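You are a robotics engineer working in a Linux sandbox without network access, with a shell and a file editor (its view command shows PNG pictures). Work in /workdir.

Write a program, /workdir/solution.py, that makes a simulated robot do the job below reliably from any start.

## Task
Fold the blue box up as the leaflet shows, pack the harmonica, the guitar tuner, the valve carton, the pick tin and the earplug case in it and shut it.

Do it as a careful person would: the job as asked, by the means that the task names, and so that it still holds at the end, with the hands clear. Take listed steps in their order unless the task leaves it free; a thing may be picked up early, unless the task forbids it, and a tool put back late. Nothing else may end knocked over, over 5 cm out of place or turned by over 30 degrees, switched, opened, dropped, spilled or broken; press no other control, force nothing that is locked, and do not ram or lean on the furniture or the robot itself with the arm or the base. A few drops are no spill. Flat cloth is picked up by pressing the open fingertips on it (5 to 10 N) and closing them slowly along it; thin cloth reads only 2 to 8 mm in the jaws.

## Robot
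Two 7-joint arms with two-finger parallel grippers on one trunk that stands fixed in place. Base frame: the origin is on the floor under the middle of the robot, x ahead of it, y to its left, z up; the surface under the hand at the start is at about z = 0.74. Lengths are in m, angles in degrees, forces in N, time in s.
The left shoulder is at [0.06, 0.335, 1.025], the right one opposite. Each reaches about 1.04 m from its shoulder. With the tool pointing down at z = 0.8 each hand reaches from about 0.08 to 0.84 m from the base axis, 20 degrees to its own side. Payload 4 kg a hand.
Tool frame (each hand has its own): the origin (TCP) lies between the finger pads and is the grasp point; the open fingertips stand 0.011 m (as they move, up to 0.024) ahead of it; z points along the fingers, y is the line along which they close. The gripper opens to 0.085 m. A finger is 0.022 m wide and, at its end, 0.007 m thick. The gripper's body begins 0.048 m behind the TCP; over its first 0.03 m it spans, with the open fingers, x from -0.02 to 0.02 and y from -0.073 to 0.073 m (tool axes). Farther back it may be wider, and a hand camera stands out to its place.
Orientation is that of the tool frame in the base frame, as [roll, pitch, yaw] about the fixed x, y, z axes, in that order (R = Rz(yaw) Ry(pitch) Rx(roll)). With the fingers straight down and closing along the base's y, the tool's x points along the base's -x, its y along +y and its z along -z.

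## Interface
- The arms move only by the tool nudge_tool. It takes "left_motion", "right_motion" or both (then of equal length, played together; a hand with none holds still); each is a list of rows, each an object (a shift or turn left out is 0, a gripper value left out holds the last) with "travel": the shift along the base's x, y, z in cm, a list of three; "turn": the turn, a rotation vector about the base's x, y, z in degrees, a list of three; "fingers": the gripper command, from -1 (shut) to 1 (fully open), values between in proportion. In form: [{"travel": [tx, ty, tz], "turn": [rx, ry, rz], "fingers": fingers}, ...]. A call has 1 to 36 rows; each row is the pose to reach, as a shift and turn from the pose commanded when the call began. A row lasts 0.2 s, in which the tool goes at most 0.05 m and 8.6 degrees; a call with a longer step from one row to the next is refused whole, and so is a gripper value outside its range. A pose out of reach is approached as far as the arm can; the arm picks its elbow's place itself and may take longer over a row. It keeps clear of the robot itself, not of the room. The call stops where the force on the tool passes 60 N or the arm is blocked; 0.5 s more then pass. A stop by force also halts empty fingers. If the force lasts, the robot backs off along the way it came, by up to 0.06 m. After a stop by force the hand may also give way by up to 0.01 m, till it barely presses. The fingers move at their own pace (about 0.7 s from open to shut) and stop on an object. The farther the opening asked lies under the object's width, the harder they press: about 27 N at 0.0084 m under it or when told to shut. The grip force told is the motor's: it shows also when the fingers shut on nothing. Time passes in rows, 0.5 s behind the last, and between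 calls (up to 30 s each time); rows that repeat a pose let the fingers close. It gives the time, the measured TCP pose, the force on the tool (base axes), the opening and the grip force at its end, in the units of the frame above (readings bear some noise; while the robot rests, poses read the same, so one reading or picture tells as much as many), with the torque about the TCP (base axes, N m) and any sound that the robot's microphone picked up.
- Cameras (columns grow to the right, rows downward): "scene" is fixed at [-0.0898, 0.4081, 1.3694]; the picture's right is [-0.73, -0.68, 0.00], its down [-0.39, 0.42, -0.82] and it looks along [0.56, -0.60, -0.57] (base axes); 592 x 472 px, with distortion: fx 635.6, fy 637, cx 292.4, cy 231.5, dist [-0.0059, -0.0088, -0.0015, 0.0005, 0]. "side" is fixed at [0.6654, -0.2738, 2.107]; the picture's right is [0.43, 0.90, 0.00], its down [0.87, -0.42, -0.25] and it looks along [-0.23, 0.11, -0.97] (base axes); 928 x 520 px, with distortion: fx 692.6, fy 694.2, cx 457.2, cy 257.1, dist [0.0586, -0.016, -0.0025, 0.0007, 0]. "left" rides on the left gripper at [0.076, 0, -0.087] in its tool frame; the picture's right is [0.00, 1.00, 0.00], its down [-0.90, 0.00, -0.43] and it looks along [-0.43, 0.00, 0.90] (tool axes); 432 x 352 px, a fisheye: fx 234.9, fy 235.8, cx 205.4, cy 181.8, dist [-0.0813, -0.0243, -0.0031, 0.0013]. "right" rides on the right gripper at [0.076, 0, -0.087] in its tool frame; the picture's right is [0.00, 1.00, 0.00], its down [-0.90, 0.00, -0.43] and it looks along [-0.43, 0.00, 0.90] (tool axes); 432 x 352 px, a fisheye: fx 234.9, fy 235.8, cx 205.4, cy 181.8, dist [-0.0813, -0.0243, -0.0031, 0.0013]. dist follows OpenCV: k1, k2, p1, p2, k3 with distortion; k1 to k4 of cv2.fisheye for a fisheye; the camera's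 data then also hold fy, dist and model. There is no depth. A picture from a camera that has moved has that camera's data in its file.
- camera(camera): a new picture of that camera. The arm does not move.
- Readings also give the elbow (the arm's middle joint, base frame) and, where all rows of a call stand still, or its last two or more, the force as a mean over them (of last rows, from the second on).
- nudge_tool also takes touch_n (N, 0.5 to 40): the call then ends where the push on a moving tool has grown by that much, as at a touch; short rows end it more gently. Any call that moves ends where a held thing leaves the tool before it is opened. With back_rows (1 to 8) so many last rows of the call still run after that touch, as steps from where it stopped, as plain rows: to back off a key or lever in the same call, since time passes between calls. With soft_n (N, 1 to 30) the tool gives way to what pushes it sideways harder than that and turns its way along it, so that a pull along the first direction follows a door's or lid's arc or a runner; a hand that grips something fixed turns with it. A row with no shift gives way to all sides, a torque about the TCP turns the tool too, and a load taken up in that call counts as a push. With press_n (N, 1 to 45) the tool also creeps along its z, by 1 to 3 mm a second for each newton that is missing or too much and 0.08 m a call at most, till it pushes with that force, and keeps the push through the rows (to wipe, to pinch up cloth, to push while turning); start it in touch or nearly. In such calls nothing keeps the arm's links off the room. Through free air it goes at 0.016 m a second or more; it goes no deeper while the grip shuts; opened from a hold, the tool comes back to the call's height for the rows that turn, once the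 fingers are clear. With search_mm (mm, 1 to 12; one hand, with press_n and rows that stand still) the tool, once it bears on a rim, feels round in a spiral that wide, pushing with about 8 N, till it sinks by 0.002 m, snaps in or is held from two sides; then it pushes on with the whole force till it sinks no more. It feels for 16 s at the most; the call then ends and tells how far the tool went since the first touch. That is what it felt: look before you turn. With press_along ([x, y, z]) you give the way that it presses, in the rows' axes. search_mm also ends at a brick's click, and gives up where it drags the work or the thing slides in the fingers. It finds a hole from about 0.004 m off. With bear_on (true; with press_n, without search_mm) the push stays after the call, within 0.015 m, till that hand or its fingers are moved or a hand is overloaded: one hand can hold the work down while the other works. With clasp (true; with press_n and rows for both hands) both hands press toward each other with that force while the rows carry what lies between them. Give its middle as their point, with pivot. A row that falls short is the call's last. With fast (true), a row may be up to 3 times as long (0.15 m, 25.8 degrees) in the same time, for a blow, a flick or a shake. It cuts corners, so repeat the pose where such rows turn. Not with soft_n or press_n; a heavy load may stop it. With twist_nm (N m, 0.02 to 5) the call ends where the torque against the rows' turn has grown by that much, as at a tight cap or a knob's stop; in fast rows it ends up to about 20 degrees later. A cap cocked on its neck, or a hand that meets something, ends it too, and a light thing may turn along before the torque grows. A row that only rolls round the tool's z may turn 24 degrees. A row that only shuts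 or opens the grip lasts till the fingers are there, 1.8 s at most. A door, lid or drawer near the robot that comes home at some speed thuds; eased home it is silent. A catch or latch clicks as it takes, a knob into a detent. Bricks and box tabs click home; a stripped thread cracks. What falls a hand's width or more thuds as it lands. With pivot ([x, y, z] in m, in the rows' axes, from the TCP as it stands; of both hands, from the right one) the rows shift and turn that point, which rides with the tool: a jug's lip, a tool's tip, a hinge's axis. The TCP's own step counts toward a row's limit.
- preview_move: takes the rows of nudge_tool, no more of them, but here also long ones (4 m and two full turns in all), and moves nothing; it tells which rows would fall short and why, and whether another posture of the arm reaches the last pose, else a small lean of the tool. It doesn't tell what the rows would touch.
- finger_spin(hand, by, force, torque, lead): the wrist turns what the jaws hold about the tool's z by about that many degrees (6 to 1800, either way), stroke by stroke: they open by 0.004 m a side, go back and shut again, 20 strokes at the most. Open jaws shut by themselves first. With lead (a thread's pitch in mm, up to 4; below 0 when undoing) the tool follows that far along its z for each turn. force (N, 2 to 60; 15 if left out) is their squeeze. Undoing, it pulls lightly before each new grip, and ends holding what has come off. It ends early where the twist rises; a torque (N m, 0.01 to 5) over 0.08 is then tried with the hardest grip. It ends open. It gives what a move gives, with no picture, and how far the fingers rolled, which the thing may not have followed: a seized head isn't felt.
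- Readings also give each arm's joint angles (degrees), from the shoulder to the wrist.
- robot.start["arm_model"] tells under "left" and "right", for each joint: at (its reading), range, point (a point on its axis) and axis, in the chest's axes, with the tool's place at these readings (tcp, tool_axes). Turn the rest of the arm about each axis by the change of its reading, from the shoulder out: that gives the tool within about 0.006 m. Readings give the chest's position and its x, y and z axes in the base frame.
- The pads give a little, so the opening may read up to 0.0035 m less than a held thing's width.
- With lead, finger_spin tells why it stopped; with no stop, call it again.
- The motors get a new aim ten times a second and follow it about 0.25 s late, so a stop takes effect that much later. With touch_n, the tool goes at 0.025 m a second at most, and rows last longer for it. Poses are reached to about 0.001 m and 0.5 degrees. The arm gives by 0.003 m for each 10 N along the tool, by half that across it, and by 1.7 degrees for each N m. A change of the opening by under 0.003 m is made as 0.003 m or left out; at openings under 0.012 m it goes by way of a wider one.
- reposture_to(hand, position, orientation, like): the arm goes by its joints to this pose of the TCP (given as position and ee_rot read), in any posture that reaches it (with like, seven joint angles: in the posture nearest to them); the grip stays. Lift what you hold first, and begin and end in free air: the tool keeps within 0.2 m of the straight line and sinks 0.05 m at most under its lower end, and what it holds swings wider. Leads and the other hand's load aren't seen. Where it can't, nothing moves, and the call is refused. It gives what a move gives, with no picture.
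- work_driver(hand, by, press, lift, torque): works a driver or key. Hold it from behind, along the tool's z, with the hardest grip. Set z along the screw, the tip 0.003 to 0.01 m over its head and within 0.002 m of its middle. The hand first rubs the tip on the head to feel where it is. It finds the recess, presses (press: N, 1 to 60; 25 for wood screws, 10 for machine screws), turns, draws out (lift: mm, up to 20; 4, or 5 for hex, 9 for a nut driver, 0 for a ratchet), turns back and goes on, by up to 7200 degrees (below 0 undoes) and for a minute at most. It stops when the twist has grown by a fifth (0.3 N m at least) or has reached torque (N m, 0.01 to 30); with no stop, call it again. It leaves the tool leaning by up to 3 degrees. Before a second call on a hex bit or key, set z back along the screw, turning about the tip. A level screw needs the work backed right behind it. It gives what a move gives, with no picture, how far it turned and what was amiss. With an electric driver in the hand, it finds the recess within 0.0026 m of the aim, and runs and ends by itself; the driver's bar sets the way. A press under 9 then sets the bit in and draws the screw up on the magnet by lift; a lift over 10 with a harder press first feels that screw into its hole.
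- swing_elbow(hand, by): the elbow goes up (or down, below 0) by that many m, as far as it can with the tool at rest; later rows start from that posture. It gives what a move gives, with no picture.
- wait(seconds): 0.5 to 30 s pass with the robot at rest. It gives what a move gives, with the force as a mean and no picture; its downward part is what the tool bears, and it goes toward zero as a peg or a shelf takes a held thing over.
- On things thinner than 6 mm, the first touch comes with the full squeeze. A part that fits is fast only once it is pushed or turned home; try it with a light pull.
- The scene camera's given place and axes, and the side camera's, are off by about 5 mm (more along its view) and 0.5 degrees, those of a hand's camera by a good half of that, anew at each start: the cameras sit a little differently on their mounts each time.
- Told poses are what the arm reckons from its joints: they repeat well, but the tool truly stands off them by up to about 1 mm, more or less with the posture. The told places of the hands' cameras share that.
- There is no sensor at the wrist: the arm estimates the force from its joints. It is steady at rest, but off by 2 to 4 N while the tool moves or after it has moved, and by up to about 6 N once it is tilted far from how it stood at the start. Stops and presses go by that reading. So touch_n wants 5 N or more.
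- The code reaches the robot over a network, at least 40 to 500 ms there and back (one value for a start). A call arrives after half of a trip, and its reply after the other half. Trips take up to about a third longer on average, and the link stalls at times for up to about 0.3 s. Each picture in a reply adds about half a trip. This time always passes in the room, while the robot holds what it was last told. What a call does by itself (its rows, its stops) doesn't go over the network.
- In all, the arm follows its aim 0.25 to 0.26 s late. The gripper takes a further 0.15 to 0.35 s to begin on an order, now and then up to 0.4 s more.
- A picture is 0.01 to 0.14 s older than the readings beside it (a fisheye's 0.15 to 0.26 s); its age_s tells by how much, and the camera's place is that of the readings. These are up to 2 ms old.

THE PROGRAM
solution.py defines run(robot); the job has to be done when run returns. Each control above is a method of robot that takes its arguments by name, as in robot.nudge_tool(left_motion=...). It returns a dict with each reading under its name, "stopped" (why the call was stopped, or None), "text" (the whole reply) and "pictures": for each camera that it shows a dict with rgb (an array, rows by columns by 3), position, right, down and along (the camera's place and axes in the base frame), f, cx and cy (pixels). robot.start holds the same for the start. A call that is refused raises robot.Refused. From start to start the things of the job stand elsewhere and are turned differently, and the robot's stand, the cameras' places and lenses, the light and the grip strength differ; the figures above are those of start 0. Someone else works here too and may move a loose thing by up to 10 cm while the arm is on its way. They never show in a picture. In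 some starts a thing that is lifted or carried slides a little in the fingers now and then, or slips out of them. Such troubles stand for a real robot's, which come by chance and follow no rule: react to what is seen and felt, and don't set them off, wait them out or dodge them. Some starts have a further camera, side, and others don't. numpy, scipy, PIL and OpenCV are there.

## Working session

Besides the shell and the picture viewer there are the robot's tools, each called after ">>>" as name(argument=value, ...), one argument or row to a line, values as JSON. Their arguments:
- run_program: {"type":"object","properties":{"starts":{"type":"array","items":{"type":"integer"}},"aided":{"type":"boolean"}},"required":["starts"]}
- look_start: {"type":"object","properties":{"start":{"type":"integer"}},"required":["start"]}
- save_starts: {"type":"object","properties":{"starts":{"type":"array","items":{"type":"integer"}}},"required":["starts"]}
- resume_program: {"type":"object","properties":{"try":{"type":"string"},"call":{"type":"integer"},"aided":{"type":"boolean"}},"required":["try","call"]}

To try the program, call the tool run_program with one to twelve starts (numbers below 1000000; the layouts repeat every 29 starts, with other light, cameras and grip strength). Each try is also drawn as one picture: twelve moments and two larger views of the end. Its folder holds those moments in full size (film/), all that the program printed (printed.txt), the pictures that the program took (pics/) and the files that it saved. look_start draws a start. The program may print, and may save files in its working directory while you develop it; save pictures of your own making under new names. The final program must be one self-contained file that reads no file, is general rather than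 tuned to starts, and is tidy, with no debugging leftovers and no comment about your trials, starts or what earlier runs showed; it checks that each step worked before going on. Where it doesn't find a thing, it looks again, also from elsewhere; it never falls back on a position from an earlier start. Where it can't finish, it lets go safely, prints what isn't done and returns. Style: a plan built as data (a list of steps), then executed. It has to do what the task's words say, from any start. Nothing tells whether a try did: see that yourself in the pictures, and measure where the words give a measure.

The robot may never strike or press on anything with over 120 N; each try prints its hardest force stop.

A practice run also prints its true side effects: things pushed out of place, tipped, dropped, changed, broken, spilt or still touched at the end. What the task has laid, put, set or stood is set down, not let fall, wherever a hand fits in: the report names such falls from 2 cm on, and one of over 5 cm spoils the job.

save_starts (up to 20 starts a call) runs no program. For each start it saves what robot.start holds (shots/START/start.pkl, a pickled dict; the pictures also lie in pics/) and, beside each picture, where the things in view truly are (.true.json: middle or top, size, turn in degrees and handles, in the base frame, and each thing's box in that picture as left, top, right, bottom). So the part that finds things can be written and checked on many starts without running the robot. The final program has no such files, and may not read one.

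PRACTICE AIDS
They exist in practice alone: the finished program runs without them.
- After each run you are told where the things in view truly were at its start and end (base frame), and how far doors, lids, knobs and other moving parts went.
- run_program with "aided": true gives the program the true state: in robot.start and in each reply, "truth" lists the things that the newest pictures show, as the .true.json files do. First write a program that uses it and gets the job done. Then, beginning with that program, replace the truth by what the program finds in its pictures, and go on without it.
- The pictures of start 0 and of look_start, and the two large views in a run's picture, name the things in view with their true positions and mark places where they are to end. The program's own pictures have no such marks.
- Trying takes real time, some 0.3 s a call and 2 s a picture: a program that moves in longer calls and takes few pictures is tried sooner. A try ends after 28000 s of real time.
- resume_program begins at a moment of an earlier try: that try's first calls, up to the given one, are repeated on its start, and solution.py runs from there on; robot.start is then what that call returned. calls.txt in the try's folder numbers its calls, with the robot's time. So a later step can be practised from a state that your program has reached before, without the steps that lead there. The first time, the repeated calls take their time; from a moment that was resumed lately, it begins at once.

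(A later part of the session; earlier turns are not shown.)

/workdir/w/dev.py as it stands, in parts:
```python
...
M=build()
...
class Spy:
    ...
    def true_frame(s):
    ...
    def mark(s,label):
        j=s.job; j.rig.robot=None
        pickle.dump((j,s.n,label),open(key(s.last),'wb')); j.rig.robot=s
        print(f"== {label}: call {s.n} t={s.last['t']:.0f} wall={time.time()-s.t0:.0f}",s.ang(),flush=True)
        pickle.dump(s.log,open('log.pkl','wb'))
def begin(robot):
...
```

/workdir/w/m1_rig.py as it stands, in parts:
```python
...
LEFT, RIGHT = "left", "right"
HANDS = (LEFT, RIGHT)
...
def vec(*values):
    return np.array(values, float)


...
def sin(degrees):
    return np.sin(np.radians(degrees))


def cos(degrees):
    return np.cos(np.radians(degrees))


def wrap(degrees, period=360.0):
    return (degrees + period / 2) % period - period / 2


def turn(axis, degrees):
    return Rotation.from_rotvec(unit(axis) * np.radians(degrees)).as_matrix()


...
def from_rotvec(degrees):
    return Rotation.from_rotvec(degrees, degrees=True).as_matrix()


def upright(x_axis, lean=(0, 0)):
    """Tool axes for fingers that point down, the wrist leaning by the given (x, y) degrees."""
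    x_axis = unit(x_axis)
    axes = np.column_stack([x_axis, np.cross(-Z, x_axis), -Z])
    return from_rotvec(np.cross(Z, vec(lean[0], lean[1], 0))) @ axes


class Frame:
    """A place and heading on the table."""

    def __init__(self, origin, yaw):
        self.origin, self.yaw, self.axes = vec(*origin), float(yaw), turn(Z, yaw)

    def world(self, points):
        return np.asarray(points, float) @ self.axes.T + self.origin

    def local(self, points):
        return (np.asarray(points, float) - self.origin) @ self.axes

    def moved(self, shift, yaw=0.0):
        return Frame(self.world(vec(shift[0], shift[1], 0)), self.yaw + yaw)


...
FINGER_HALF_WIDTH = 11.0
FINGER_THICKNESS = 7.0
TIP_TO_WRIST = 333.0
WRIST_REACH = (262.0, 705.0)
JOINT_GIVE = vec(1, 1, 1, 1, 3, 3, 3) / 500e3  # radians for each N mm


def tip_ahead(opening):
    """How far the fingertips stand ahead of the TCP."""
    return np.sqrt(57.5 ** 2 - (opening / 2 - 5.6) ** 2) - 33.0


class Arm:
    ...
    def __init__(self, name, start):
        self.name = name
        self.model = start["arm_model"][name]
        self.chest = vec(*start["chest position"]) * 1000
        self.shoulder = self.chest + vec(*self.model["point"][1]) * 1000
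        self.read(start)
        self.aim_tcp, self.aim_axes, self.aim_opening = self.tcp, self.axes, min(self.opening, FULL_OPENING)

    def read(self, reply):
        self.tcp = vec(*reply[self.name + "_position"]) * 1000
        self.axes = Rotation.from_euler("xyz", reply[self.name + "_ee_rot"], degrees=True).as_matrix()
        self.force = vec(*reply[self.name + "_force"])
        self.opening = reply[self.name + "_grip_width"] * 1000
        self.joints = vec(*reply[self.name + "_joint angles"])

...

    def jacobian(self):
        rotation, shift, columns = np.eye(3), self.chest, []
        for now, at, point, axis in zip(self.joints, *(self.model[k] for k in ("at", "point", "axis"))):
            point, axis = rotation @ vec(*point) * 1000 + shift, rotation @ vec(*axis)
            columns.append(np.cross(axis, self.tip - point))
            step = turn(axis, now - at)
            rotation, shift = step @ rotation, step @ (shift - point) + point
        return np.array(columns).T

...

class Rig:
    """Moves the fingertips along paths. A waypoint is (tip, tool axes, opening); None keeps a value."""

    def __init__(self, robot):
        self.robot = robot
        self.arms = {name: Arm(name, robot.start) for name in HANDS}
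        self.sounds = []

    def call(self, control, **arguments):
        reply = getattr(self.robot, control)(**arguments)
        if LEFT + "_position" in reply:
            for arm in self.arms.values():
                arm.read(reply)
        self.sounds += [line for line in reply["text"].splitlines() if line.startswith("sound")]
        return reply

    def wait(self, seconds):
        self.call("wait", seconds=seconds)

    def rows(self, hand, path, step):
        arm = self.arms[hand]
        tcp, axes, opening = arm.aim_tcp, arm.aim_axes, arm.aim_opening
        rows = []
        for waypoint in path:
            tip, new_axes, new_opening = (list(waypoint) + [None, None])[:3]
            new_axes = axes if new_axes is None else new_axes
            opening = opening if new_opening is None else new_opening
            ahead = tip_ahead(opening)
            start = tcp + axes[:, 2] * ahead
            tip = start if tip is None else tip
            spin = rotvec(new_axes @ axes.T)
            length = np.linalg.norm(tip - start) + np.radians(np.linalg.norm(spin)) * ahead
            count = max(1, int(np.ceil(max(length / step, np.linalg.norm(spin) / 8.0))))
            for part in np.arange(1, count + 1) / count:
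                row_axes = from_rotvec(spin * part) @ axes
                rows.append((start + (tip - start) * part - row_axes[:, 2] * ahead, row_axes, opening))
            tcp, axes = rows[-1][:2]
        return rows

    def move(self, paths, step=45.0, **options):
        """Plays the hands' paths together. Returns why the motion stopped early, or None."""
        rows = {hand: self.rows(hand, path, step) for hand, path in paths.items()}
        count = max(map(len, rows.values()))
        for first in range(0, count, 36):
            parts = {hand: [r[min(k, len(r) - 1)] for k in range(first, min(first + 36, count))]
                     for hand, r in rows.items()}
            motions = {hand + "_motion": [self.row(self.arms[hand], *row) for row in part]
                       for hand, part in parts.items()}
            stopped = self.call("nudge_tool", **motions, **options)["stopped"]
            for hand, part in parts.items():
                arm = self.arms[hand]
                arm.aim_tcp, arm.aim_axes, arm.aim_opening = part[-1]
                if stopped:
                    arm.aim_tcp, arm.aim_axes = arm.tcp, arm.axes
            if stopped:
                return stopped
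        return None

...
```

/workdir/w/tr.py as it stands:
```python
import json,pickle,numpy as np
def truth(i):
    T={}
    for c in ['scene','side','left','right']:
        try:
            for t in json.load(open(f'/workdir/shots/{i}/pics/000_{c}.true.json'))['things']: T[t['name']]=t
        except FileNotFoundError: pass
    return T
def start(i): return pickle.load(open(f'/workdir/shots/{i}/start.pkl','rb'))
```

View /workdir/w/a.png

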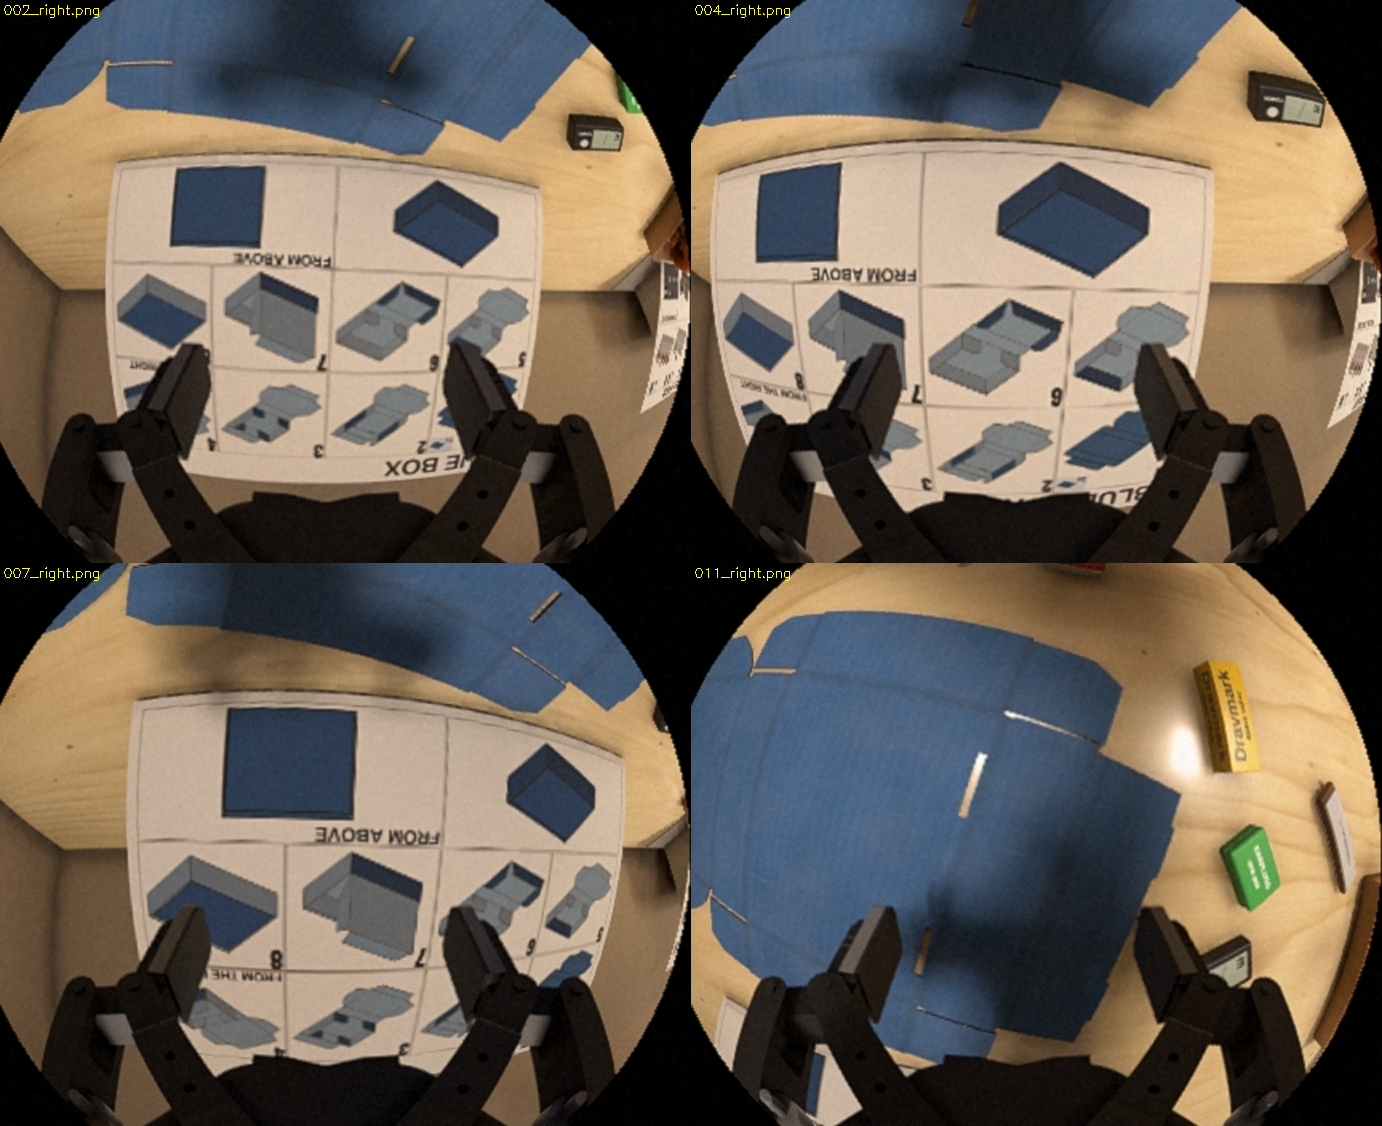

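```bash
cd /workdir; cat runs/013_start1/printed.txt | head -30; cat runs/013_start1/calls.txt | head -20; python3 - <<'E'
import sys; sys.path.insert(0,'w')
from tr import *
import numpy as np
for i in range(29):
    s=start(i); b=truth(i)['blue box']
    print(i,b['centre'][:2],b['yaw'],np.round(s['left_joint angles']).astype(int),np.round(s['right_joint angles']).astype(int),np.round(s['chest position'],3), np.round(s['left_position'],2),np.round(s['right_position'],2))
print(start(0)['arm_model'])
E
```

```text
1  L[  92.6 -131.6  152.8] F[0 1 2] R[-40.6  35.5  14.5] F[ 2 -3  1] box[0. 0.]0  left hand out of reach, approached as far as the arm can: row 13 (row 13: joint 6, 7 at its end (1 is at the s
2  R[-38.6  37.    4.2] F[-3 -9 19] box[0.1 2. ]0 
3  L[  71.1 -134.7  145.5] F[ 0  2 -1] box[1.1 1.9]0 
4  L[  56.9 -137.1  147.1] F[-1  1  1] box[1.1 1.9]0 
5  L[  41.1 -140.1  149.5] F[1 1 0] box[1.1 1.9]0 
6  L[  27.  -143.4  150.6] F[0 1 2] box[1.1 1.9]0 
7  L[  11.3 -146.9  153. ] F[0 1 1] box[1.1 1.9]0 
8  L[  11.7 -128.4  131.2] F[0 1 1] box[1.1 1.9]0  left hand out of reach, approached as far as the arm can: row 7 (row 7: joint 6, 7 at its end (1 is at the sho
9  L[  11.9 -125.9  127.9] F[0 1 2] box[1.1 1.9]0  left hand out of reach, approached as far as the arm can: row 2 (row 2: joint 6, 7 at its end (1 is at the sho
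10  L[ -30.3 -154.8  161.6] F[-1  1  0] box[1.2 2.9]0 
11  L[ -96.5 -195.4  191.1] F[0 0 1] box[1.2 2.9]0 
12  box[1.2 2.9]0 
13  L[ -39.5 -194.2  206.2] F[0 1 0] box[1.2 2.9]0 
14  L[ -60.  -387.5  263.8] F[0 2 0] R[-37.   39.2 100.1] F[ 1 -3 -2] box[3.3 4.8]0 
== near: call 15 t=41 wall=38 
16  L[  20.1 -228.   178. ] F[0 0 0] R[-167.1    0.5    7.4] F[ 2 -3  0] box[0.4 0.4]0 
17  L[  29.1 -237.7  155.2] F[0 1 0] box[0.4 0.4]0 
18  R[-148.3   -0.8   -0.3] F[-5 -1  8] box[12.5  1.6]1 
19  R[-142.9   -1.3   -0.3] F[-8 -1 17] box[17.6  2.2]2 
20  R[-138.8   -1.6   -0.3] F[-10  -1  19] box[21.6  3. ]2 
21  R[-135.9   -1.6   -0.2] F[-11   0  19] box[24.6  2.7]3 
22  R[-88.9   0.   36.4] F[ 1 -3  1] box[38.9  5.8]4 
23  R[-45.    0.9  25. ] F[-1 -3  0] box[38.9  5.8]4 
24  box[38.9  5.8]4 
25  R[-105.2    0.    42. ] F[ 0 -2  0] box[38.9  5.8]4 
26  L[   9.4 -431.6  264.4] F[1 3 0] R[-105.1    0.5  100. ] F[ 1 -2  0] box[38.9  5.8]4 
== far: call 27 t=75 wall=62 
1 3.7 s nudge_tool
2 5.8 s nudge_tool
3 8.1 s nudge_tool
4 9.3 s nudge_tool
5 10.8 s nudge_tool
6 12.1 s nudge_tool
7 13.5 s nudge_tool
8 15.6 s nudge_tool
9 16.7 s nudge_tool
10 20.3 s nudge_tool
11 23.8 s nudge_tool
12 36.5 s wait
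13 38.5 s nudge_tool
14 41.0 s nudge_tool
15 41.1 s camera
16 43.7 s nudge_tool
17 46.5 s nudge_tool
18 48.8 s nudge_tool
19 49.9 s nudge_tool
20 50.9 s nudge_tool
0 [0.476, -0.194] 161.0 [ -4  28 -36  81  16  76 148] [-24  27 -54  88  22  76 148] [ 0.    -0.     1.025] [0.51 0.19 1.01] [ 0.48 -0.25  1.02]
1 [0.434, -0.176] -176.0 [  15   26   33   81  -14   77 -162] [  8  22 -32  81  12  80 139] [-0.     0.     1.025] [0.54 0.37 1.02] [ 0.45 -0.11  1.05]
2 [0.366, -0.24] -179.0 [ -8  28 -40  82  18  77 147] [ -4  32 -41  78  21  77 142] [0.    0.    1.025] [0.51 0.19 1.02] [ 0.52 -0.16  1.01]
3 [0.61, -0.157] 175.0 [-36  34 -58  82  29  80 157] [ -6  34 -44  81  24  74 140] [ 0.    -0.     1.025] [0.52 0.34 1.01] [ 0.52 -0.16  0.98]
4 [0.447, -0.155] 160.0 [-21  34 -42  80  23  75 158] [  9  34 -29  72  16  77 142] [-0.    -0.     1.025] [0.55 0.3  0.99] [ 0.53 -0.11  1.  ]
5 [0.45, -0.14] 160.0 [-28  54 -81  78  53  90 134] [ -8  30 -45  78  21  80 144] [-0.    -0.     1.025] [0.57 0.27 0.97] [ 0.51 -0.18  1.03]
6 [0.417, -0.085] -177.0 [-26  34 -46  84  25  73 157] [ 23  28 -19  84  10  70 137] [ 0.    -0.     1.025] [0.54 0.32 0.97] [ 0.46 -0.05  0.98]
7 [0.51, -0.109] 179.0 [  34   29   62   90  -26   77 -148] [ -2  32 -41  73  20  83 143] [ 0.    -0.     1.025] [0.5  0.37 1.  ] [ 0.52 -0.15  1.04]
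8 [0.446, -0.095] 169.0 [-45  30 -77  92  30  82 145] [  2  33 -37  73  20  80 142] [-0.     0.     1.025] [0.45 0.3  1.04] [ 0.53 -0.13  1.02]
9 [0.423, -0.178] 154.0 [  45   27   72   91  -26   81 -150] [ 10  37 -32  71  19  78 139] [0.    0.    1.025] [0.48 0.35 1.04] [ 0.54 -0.09  0.99]
10 [0.567, -0.096] -180.0 [-40  27 -69  89  25  82 149] [  5  22 -35  84  13  78 140] [ 0.    -0.     1.025] [0.46 0.29 1.05] [ 0.44 -0.12  1.04]
11 [0.478, -0.213] -172.0 [-27  32 -69  80  30  88 140] [-20  34 -57  88  29  74 139] [-0.    -0.     1.025] [0.49 0.23 1.06] [ 0.5  -0.22  0.98]
12 [0.462, -0.189] 168.0 [  31   28   49   88  -21   74 -160] [ -2  20 -40  84  12  82 142] [-0.    -0.     1.025] [0.52 0.33 1.  ] [ 0.44 -0.14  1.07]
13 [0.442, -0.162] 171.0 [136 -48  82  94  47  93 125] [ 10  23 -30  82  12  77 139] [ 0.    -0.     1.025] [0.47 0.28 1.02] [ 0.45 -0.1   1.03]
14 [0.398, -0.215] -155.0 [ -8  23 -30  86  12  75 156] [ -7  18 -44  84  13  83 143] [-0.     0.     1.025] [0.49 0.23 1.02] [ 0.43 -0.16  1.08]
15 [0.429, -0.157] -167.0 [-32  25 -61  86  22  82 150] [ 20  27 -22  84  10  70 137] [0.    0.    1.025] [0.47 0.27 1.06] [ 0.46 -0.06  0.99]
16 [0.452, -0.141] 175.0 [  22   24   40   91  -16   71 -159] [  2  21 -37  85  13  78 140] [-0.    -0.     1.025] [0.5  0.37 0.99] [ 0.44 -0.13  1.05]
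17 [0.524, -0.175] 172.0 [-37  34 -60  83  30  80 156] [ 16  23 -24  80   9  78 140] [0.    0.    1.025] [0.52 0.35 1.01] [ 0.45 -0.09  1.04]
18 [0.597, -0.159] -174.0 [ -9  27 -39  82  17  77 149] [ -5  32 -41  80  21  75 142] [-0.     0.     1.025] [0.5  0.2  1.02] [ 0.52 -0.16  1.  ]
19 [0.561, -0.227] 177.0 [-13  25 -40  84  16  78 152] [-31  36 -75  85  34  85 137] [-0.     0.     1.025] [0.5  0.23 1.03] [ 0.49 -0.24  1.04]
20 [0.378, -0.122] -176.0 [   8   36   45   74  -25   80 -143] [  8  36 -32  72  18  78 141] [ 0.    -0.     1.025] [0.56 0.48 1.  ] [ 0.53 -0.1   0.99]
21 [0.458, -0.254] 163.0 [ -5  15 -37  87   9  81 148] [-39  36 -82  88  36  87 138] [0.    0.    1.025] [0.42 0.18 1.07] [ 0.47 -0.28  1.04]
22 [0.453, -0.257] 175.0 [-12  25 -37  87  15  74 153] [-34  35 -76  85  34  86 138] [0.    0.    1.025] [0.49 0.23 1.01] [ 0.48 -0.25  1.05]
23 [0.452, -0.159] 175.0 [  27   30   46   89  -22   71 -157] [ 39  18  -6  85   2  77 134] [ 0.    -0.     1.025] [0.53 0.35 0.97] [ 0.38 -0.03  1.04]
24 [0.558, -0.347] 166.0 [  7  20 -30  84  10  79 142] [-42  33 -81  86  33  89 141] [-0.     0.     1.025] [0.44 0.13 1.05] [ 0.46 -0.28  1.07]
25 [0.556, -0.241] -165.0 [ -6  15 -37  87   9  81 148] [-31  32 -72  81  30  88 141] [-0.     0.     1.025] [0.42 0.18 1.07] [ 0.48 -0.25  1.07]
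26 [0.381, -0.305] -171.0 [ 13  35 -27  67  15  81 142] [-52  34 -90  89  34  91 143] [ 0.    -0.     1.025] [0.54 0.09 1.01] [ 0.44 -0.32  1.08]
27 [0.391, -0.111] -168.0 [  17   18   37   86  -11   80 -159] [ 46  21   0  83   0  76 134] [ 0.    -0.     1.025] [0.48 0.4  1.06] [ 0.38 -0.    1.03]
28 [0.481, -0.095] -178.0 [-40  35 -73  80  33  88 149] [ -3  32 -41  77  21  78 143] [-0.    -0.     1.025] [0.5  0.32 1.06] [ 0.52 -0.16  1.01]
{'left': {'at': [-4.46, 28.24, -35.6, 80.8, 16.45, 76.29, 148.13], 'range': [[-175.0, 175.0], [-126.0, 126.0], [-175.0, 175.0], [2.0, 145.0], [-175.0, 175.0], [-117.0, 117.0], [-175.0, 175.0]], 'point': [[0.06, 0.33, -0.1284], [0.0596, 0.3354, 0.0], [0.1583, 0.3495, 0.1853], [0.2547, 0.3518, 0.3724], [0.4239, 0.2397, 0.3244], [0.5112, 0.1853, 0.2991], [0.5107, 0.1852, 0.1316]], 'axis': [[0.0, 0.0, -1.0], [-0.0778, 0.997, 0.0], [0.4718, 0.0368, 0.8809], [0.448, 0.8505, -0.2755], [0.8251, -0.512, -0.2389], [0.5271, 0.8498, -0.0005], [-0.002, 0.0007, -1.0]], 'slides': [False, False, False, False, False, False, False], 'tcp': [0.5105, 0.1853, -0.0104], 'tool_axes': [[-1.0, -0.001, 0.002], [-0.001, 1.0, 0.0007], [-0.002, 0.0007, -1.0]]}, 'right': {'at': [-23.81, 27.25, -53.53, 87.9, 22.27, 76.18, 148.0], 'range': [[-175.0, 175.0], [-126.0, 126.0], [-175.0, 175.0], [2.0, 145.0], [-175.0, 175.0], [-117.0, 117.0], [-175.0, 175.0]], 'point': [[0.06, -0.33, -0.1284], [0.0578, -0.3349, 0.0], [0.1434, -0.3796, 0.187], [0.2289, -0.4132, 0.3764], [0.3978, -0.3005, 0.3289], [0.4849, -0.2458, 0.3035], [0.4847, -0.2456, 0.1361]], 'axis': [[0.0, 0.0, 1.0], [0.4038, 0.9149, 0.0], [-0.4189, 0.1849, -0.889], [-0.4141, 0.8324, 0.3682], [-0.8229, -0.5152, 0.2393], [-0.5306, 0.8476, 0.0004], [0.0006, -0.0001, 1.0]], 'slides': [False, False, False, False, False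, False, False], 'tcp': [0.4846, -0.2456, -0.006], 'tool_axes': [[-1.0, -0.0007, 0.0006], [-0.0007, 1.0, 0.0001], [-0.0006, 0.0001, -1.0]]}}
```

```bash
cd /workdir/w; python3 - <<'E'
s=open('m1_rig.py').read()
a=s.index('JOINT_GIVE'); b=s.index('def tip_ahead')
s=s[:a]+'''GIVE = vec(0.55, 0.55, 0.45)  # mm that the fingertip yields for each N
SLACK_ROLL = {LEFT: -15.0, RIGHT: 18.0}  # the tool's heading, against the arm's, with the last joint centred


'''+s[b:]
a=s.index('    def jacobian'); b=s.index('class Rig')
s=s[:a]+'''    def stretch(self, tip, axes):
        """The distance from the shoulder to the wrist."""
        return np.linalg.norm(tip - axes[:, 2] * TIP_TO_WRIST - self.shoulder)

    def slack_heading(self, tip, axes):
        out = tip - axes[:, 2] * TIP_TO_WRIST - self.shoulder
        return np.degrees(np.arctan2(out[1], out[0])) + SLACK_ROLL[self.name]

    def roll(self, tip, axes):
        """About how far the last joint stands off the middle of its range."""
        return wrap(heading_and_lean(axes)[0] - self.slack_heading(tip, axes))

    def within_reach(self, tip, axes, about=None):
        """The given tool axes, tilted (about an axis, if one is given) no more than the wrist needs."""
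        about = np.cross(Z, tip - self.shoulder) if about is None else about
        options = [turn(about, sign * angle) @ axes for angle in range(0, 41) for sign in (1, -1)]
        stretches = np.array([self.stretch(tip, option) for option in options])
        return options[np.argmin(np.abs(stretches - np.clip(stretches, *WRIST_REACH)))]

    def halfway(self, first, second):
        """The pose between two others by which the last joint keeps off its stop."""
        (a, lean_a), (b, lean_b) = heading_and_lean(first[1]), heading_and_lean(second[1])
        a, b = (self.slack_heading(*pose) + self.roll(*pose) for pose in (first, second))
        tip, middle = (first[0] + second[0]) / 2, (a + b) / 2
        return tip, self.within_reach(tip, upright(vec(cos(middle), sin(middle), 0), (lean_a + lean_b) / 2))


'''+s[b:]
s=s.replace('''class Frame:''','''def heading_and_lean(axes):
    """The inverse of upright."""
    up = -axes[:, 2]
    lean = up[:2] / max(np.linalg.norm(up[:2]), 1e-9) * np.degrees(np.arccos(np.clip(up[2], -1, 1)))
    x_axis = from_rotvec(-np.cross(Z, vec(*lean, 0))) @ axes[:, 0]
    return np.degrees(np.arctan2(x_axis[1], x_axis[0])), lean


class Frame:''')
s=s.replace('''        (a, lean_a), (b, lean_b) = heading_and_lean(first[1]), heading_and_lean(second[1])
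''','''        lean = (heading_and_lean(first[1])[1] + heading_and_lean(second[1])[1]) / 2
''').replace("(lean_a + lean_b) / 2))","lean))")
s=s.replace('''            stopped = self.call("nudge_tool", **motions, **options)["stopped"]
''','''            reply = self.call("nudge_tool", **motions, **options)
            stopped = reply["stopped"] or ("out of reach" if "out of reach" in reply["text"] else None)
''')
s=s.replace('''    def rows(self, hand''','''    def reposture(self, hand, tip, axes, like):
        arm = self.arms[hand]
        tcp = tip - axes[:, 2] * tip_ahead(arm.aim_opening)
        self.call("reposture_to", hand=hand, position=(tcp / 1000).tolist(), like=list(like),
                  orientation=Rotation.from_matrix(axes).as_euler("xyz", degrees=True).tolist())
        arm.aim_tcp, arm.aim_axes = arm.tcp, arm.axes

    def rows(self, hand''')
s=s.replace('''        self.model = start["arm_model"][name]
        self.chest = vec(*start["chest position"]) * 1000
        self.shoulder = self.chest + vec(*self.model["point"][1]) * 1000
''','''        self.shoulder = (vec(*start["chest position"]) + start["arm_model"][name]["point"][1]) * 1000
''')
open('m1_rig.py','w').write(s)
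E
cat > m3_job.py <<'E'


# ---------------------------------------------------------------------------- the job

BOARD = 3.2
SAFE_HEIGHT = 110.0
HOME = {LEFT: (vec(480, 200, 990), (-15, 28, -45, 82, 20, 76, 60)),
        RIGHT: (vec(480, -230, 990), (-20, 28, -50, 85, 22, 76, 60))}


class Job:
    def __init__(self, robot):
        self.rig = Rig(robot)
        self.arms = self.rig.arms
        self.box = None
        self.table = {LEFT: 739.5, RIGHT: 739.3}

    # -- motion in the box frame

    def tip(self, hand):
        return self.box.local(self.arms[hand].tip)

    def aim(self, hand):
        return self.box.local(self.arms[hand].aim_tip)

    def axes(self, hand):
        return self.box.axes.T @ self.arms[hand].aim_axes

    def force(self, hand):
        return self.arms[hand].force @ self.box.axes

    def reachable(self, hand, tip, axes, about=None):
        about = None if about is None else self.box.axes @ about
        return self.box.axes.T @ self.arms[hand].within_reach(self.box.world(tip), self.box.axes @ axes, about)

    def go(self, paths, step=45.0, **options):
        def placed(tip, axes=None, opening=None):
            return (None if tip is None else self.box.world(tip),
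                    None if axes is None else self.box.axes @ axes, opening)
        return self.rig.move({hand: [placed(*w) for w in path] for hand, path in paths.items()}, step, **options)

    def over(self, hand, tip, axes, opening=0.0, height=SAFE_HEIGHT):
        """A path that rises, crosses above the box and comes down to the given pose."""
        poses = []
        for spot, tool in ((self.aim(hand), self.axes(hand)), (tip, axes)):
            spot = vec(spot[0], spot[1], max(spot[2], height))
            poses.append((spot, self.reachable(hand, spot, tool)))
        middle, tool = self.arms[hand].halfway(*((self.box.world(s), self.box.axes @ t) for s, t in poses))
        return [poses[0], (self.box.local(middle), self.box.axes.T @ tool, opening), poses[1], (tip, axes)]

    def home(self):
        for hand, (tip, joints) in HOME.items():
            self.rig.reposture(hand, tip, upright(-Y if hand == LEFT else Y), joints)

    def hold_path(self, hand, spot, axes):
        axes = self.reachable(hand, vec(*spot, BOARD), axes)
        return self.over(hand, vec(*spot, BOARD + 8 + tip_drop(axes)), axes)

    def bear(self, hand, force):
        tip = self.aim(hand)
        tip[2] = BOARD + tip_drop(self.axes(hand))
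        self.go({hand: [(tip,), (tip - GIVE * Z * force,)]}, step=5)

    def press_edge(self, hand, edge, out, force=14.0):
        """Pushes the fingertip against a flat panel's cut edge; returns how far the blank gave way."""
        corner = corner_offset(self.axes(hand), out) + Z * (self.table[hand] - self.box.origin[2] - 0.3)
        idle = self.force(hand)
        self.go({hand: [(edge + corner + out * 7,), (edge + corner - out * force,)]}, step=6)
        for _ in range(4):
            missing = force - (self.force(hand) - idle) @ out
            if missing < 2.0:
                break
            self.go({hand: [(self.aim(hand) - out * missing,)]}, step=6)
        return (edge + corner - self.tip(hand)) @ out

    def lift_edge(self, hand, hinge, out, length, side_axes):
        gave = self.press_edge(hand, hinge + out * length, out)
        strain = (self.tip(hand) - self.aim(hand)) @ out
        path = []
        for a in (5, 10, 16, 24, 35, 48, 60):
            keep = np.interp(a, (25, 60), (1, 0.35))
            path.append(hinge + out * (length * cos(a) - (gave + strain) * keep) + Z * (length * sin(a) - 1))
        return path

    def corner_path(self, hand, points, axes, out):
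        """Waypoints that carry the fingers' leading lower edge through the points."""
        path = []
        for point in points:
            tool = self.reachable(hand, point, axes, about=out)
            path.append((point + corner_offset(tool, out), tool))
        return path

    def fold_flap(self, hand, hinge, out, length, angle, seconds, axes):
        lift = self.lift_edge(hand, hinge, out, length, axes)
        radius = length - 11
        lift += [hinge + out * (length * cos(a) - 5) + Z * (length * sin(a) - drop) for a, drop in ((70, 7), (80, 11))]
        over = [hinge + Z * BOARD / 2 + radius * (out * cos(a) + Z * sin(a))
                + (BOARD / 2 - 3.5) * (out * sin(a) - Z * cos(a)) for a in np.linspace(90, angle, 6)]
        self.go({hand: self.corner_path(hand, lift, axes, out)}, step=6)
        self.go({hand: self.corner_path(hand, over, axes, out)}, step=10)
        self.rig.wait(seconds)
        self.go({hand: self.corner_path(hand, over[-2::-2] + [hinge + out * 20 + Z * (length + 10)], axes, out)}, step=20)

    def edge_path(self, hand, hinge, out, length, axes):
        return self.over(hand, *self.corner_path(hand, [hinge + out * (length + 7) + Z * 8], axes, out)[0])

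    def fold_ear(self, hand, sx, sy, angle, seconds, axes):
        hinge = vec(96.6 * sx, 78.2 * sy, 22)
        axes = self.reachable(hand, hinge, axes)

        def spot(a, clear=0.0):
            along, normal = vec(-sx * sin(a), sy * cos(a), 0), vec(sx * cos(a), sy * sin(a), 0)
            half = FINGER_HALF_WIDTH * abs(axes[:, 0] @ normal) + FINGER_THICKNESS * abs(axes[:, 1] @ normal)
            return hinge + along * 38 + normal * (BOARD / 2 + half + clear)
        self.go({hand: self.over(hand, spot(0, 22), axes, height=80)})
        self.go({hand: [(spot(a),) for a in np.linspace(0, angle, 11)]}, step=14)
        self.rig.wait(seconds)
        self.go({hand: [(spot(a),) for a in np.linspace(angle, 65, 5)[1:]] + [(spot(65) + Z * 55,)]}, step=25)


def tip_drop(axes):
    """How far the closed fingers' lowest corner lies under the middle of their tip."""
    return FINGER_HALF_WIDTH * abs(axes[2, 0]) + 4.0 * abs(axes[2, 1])


def corner_offset(axes, out):
    """From the closed fingers' lower edge that faces against `out` to the middle of their tip."""
    return out * FINGER_HALF_WIDTH * abs(axes[:, 0] @ out) + Z * tip_drop(axes)
E
cat > ../solution.py <<'E'
import sys; sys.path.insert(0,'/workdir/w')
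from dev import *
globals().update({k:v for k,v in M.__dict__.items() if not k.startswith('__')})
def run(robot):
    s,j,label=begin(robot)
    j.box=s.true_frame()
    def look(): s.camera(camera='side'); j.box=s.true_frame()
    j.home()
    def side(sg,pusher,holder,hy):
        out=X*sg; hinge=vec(96.6*sg,0,0)
        j.go({holder:j.hold_path(holder,(-25*sg,35*hy),upright(-X,(-8*sg,25*hy))),pusher:j.edge_path(pusher,hinge,out,53,upright(X))})
        j.bear(holder,30)
        j.fold_flap(pusher,hinge,out,53,143,12,upright(X))
    side(1,LEFT,RIGHT,1)
    j.go({h:[(j.tip(h)*[1,1,0]+Z*100+Y*(60 if h==RIGHT else -60),)] for h in HANDS}); look(); s.mark('near')
    side(-1,RIGHT,LEFT,-1); look(); s.mark('far')
    j.fold_ear(RIGHT,-1,1,155,10,upright(-X)); look(); s.mark('ear1')
    j.fold_ear(RIGHT,1,1,155,10,upright(-X)); look(); s.mark('ear2')
E
```

```text
(no output)
```

>>> run_program(
  starts=[1],
  aided=true,
)

```text
start 1: the program ran to its end; ended at 118 s after 30 calls; force stops 0; side effects: spares box is still touched; picture: runs/014_start1/film.png
truly, at the start (base frame, m): blue box middle [0.434, -0.176, 0.741], turned -176.0 degrees; harmonica middle [0.406, 0.305, 0.749], turned 7.0 degrees; blue box inside top [0.434, -0.178, 0.743], turned -176.0 degrees; guitar tuner middle [0.484, 0.14, 0.748], turned -130.0 degrees; valve carton middle [0.27, 0.057, 0.752], turned -149.0 degrees; pick tin middle [0.391, 0.123, 0.749], turned -12.0 degrees; earplug case middle [0.267, 0.257, 0.749], turned -154.0 degrees; orange t-shirt middle [0.615, 0.445, 0.778], its own corners (two of the hem, then the upper outer ends) [[0.603, 0.426, 0.745], [0.612, 0.477, 0.746], [0.585, 0.533, 0.745], [0.676, 0.395, 0.745]], the middle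 of its top edge [0.608, 0.47, 0.813], 18% lying open; card tray middle [0.615, 0.455, 0.762], turned -90.0 degrees; blue box front wall middle [0.426, -0.068, 0.741], turned to -0.0 degrees (shut 90.0, open 0.0); blue box wall top middle [0.424, -0.038, 0.741], turned to -0.0 degrees (shut 90.0, open 0.0); folded orange t-shirt middle [0.363, 0.49, 0.771], turned -89.0 degrees; blue box inner wall middle [0.422, -0.009, 0.741], turned to -0.0 degrees (shut 90.0, open 0.0); blue box left front ear middle [0.549, -0.06, 0.741], turned to -0.0 degrees (shut 90.0, open 0.0); blue box left side middle [0.557, -0.167, 0.741], turned to 0.0 degrees (shut 90.0, open 0.0); folded orange t-shirt middle [0.373, 0.495, 0.75], turned -91.0 degrees
truly, at the end (base frame, m): blue box middle [0.433, -0.181, 0.741], turned -177.0 degrees; harmonica middle [0.406, 0.305, 0.749], turned 7.0 degrees; blue box inside top [0.434, -0.183, 0.743], turned -177.0 degrees; guitar tuner middle [0.484, 0.14, 0.748], turned -130.0 degrees; valve carton middle [0.27, 0.057, 0.752], turned -149.0 degrees; pick tin middle [0.391, 0.123, 0.749], turned -12.0 degrees; earplug case middle [0.267, 0.257, 0.749], turned -154.0 degrees; blue box front wall middle [0.428, -0.073, 0.742], turned to 0.2 degrees (shut 90.0, open 0.0); blue box wall top middle [0.426, -0.043, 0.742], turned to -0.0 degrees (shut 90.0, open 0.0); blue box right side middle [0.31, -0.188, 0.742], turned to 0.1 degrees (shut 90.0, open 0.0); blue box right back ear middle [0.316, -0.295, 0.742], turned to 0.1 degrees (shut 90.0, open 0.0); blue box right front ear middle [0.305, -0.08, 0.742], turned to 0.0 degrees (shut 90.0, open 0.0); blue box back wall middle [0.439, -0.289, 0.741], turned to 0.0 degrees (shut 90.0, open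 0.0); blue box inner wall middle [0.425, -0.014, 0.742], turned to -0.0 degrees (shut 90.0, open 0.0); blue box right lid wing middle [0.332, -0.401, 0.742], turned to 0.1 degrees (shut 90.0, open 0.0); blue box left side middle [0.556, -0.175, 0.744], turned to 4.8 degrees (shut 90.0, open 0.0)
truly, parts that move: blue box front wall turns from 90 (shut) to 0 (open) degrees: -0 at the start, -0 to 0.2 on the way, 0.2 at the end; blue box wall top turns from 90 (shut) to 0 (open) degrees: -0 at the start, -0 to -0 on the way, -0 at the end; blue box inner wall turns from 90 (shut) to 0 (open) degrees: -0 at the start, -0 to -0 on the way, -0 at the end; blue box left front ear turns from 90 (shut) to 0 (open) degrees: -0 at the start, -0 to -0 on the way, -0 at the end; blue box left side turns from 90 (shut) to 0 (open) degrees: 0 at the start, 0 to 4.8 on the way, 4.8 at the end; blue box right front ear turns from 90 (shut) to 0 (open) degrees: -0 at the start, -0 to -0 on the way, 0 at the end; blue box right side turns from 90 (shut) to 0 (open) degrees: 0 at the start, 0 to 0.1 on the way, 0.1 at the end; blue box back wall turns from 90 (shut) to 0 (open) degrees: -0 at the start, -0 to 0.1 on the way, 0 at the end
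1  box[0. 0.]0 
2  box[0. 0.]0 
3  L[167.9   0.3   7.6] F[-1  1 -1] R[-24.9  35.1  14.5] F[ 2 -2 -3] box[0. 0.]0 
4  R[-24.7  35.    4. ] F[ 7 -1 26] box[0. 0.]0 
5  L[155.5   0.4  -0.2] F[10 -1  1] box[-4.   0.3]0 
6  L[154.3   0.2  -0.1] F[12 -1  1] box[-5.   0.3]0 
7  L[112.    0.4  41.2] F[0 1 1] box[-6.   0.4]0 
8  L[72.9  0.7 25.5] F[-1 -1  1] box[-6.   0.4]0 
9  box[-6.   0.4]0 
10  L[128.2   0.   63.2] F[0 1 0] box[-6.   0.4]0 
11  L[128.3 -59.8  99.8] F[0 1 0] R[-29.3  94.7 100. ] F[ 0  0 -1] box[-3.9  1.3]0 
== near: call 12 t=46 wall=46 
13  L[ 25.3 -35.   14.1] F[2 1 1] R[-167.4   -1.1    7.5] F[ 2 -2  2] box[ 0.4 -0.4]0 
14  L[ 25.2 -33.9   3.3] F[ 4 -3 18] box[-0.6  0.6]0 
15  R[-153.7    2.9    1.9] F[-13   2   0] box[6.6 3.2]-1 ls=2
16  R[-111.2   -0.5   41.3] F[-2 -2  0] box[6.6 3.2]-1 ls=5
17  R[-72.2  -0.   25.9] F[ 0 -3 -1] box[6.6 3.2]-1 ls=5
18  box[5.6 3.2]-1 ls=5
19  R[-126.9   -0.9   62.9] F[ 0 -4  0] box[5.6 3.2]-1 ls=5
== far: call 20 t=76 wall=84 ls=5
21  R[-130.8  115.2   22.2] F[-1 -2  1] box[-0.4  0.2]-0 ls=5
22  R[-66.8  48.9  22.4] F[ 1 -2  0] box[-0.4  0.2]-0 ls=5
23  box[-0.4  0.2]-0 ls=5
24  R[-66.6 105.5  77.3] F[ 1  0 -1] box[-0.4  0.2]-0 ls=5
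== ear1: call 25 t=98 wall=110 ls=5
26  R[132.  116.1  22.4] F[1 0 1] box[ 0.2 -0.2]0 ls=5
27  R[68.4 49.8 22.5] F[ 2 -1  0] box[ 0.2 -0.2]0 ls=5
28  box[ 0.2 -0.2]0 ls=5
29  R[ 68.8 105.6  77.2] F[ 2 -2 -1] box[ 0.2 -0.2]0 ls=5
== ear2: call 30 t=117 wall=130 ls=5
```

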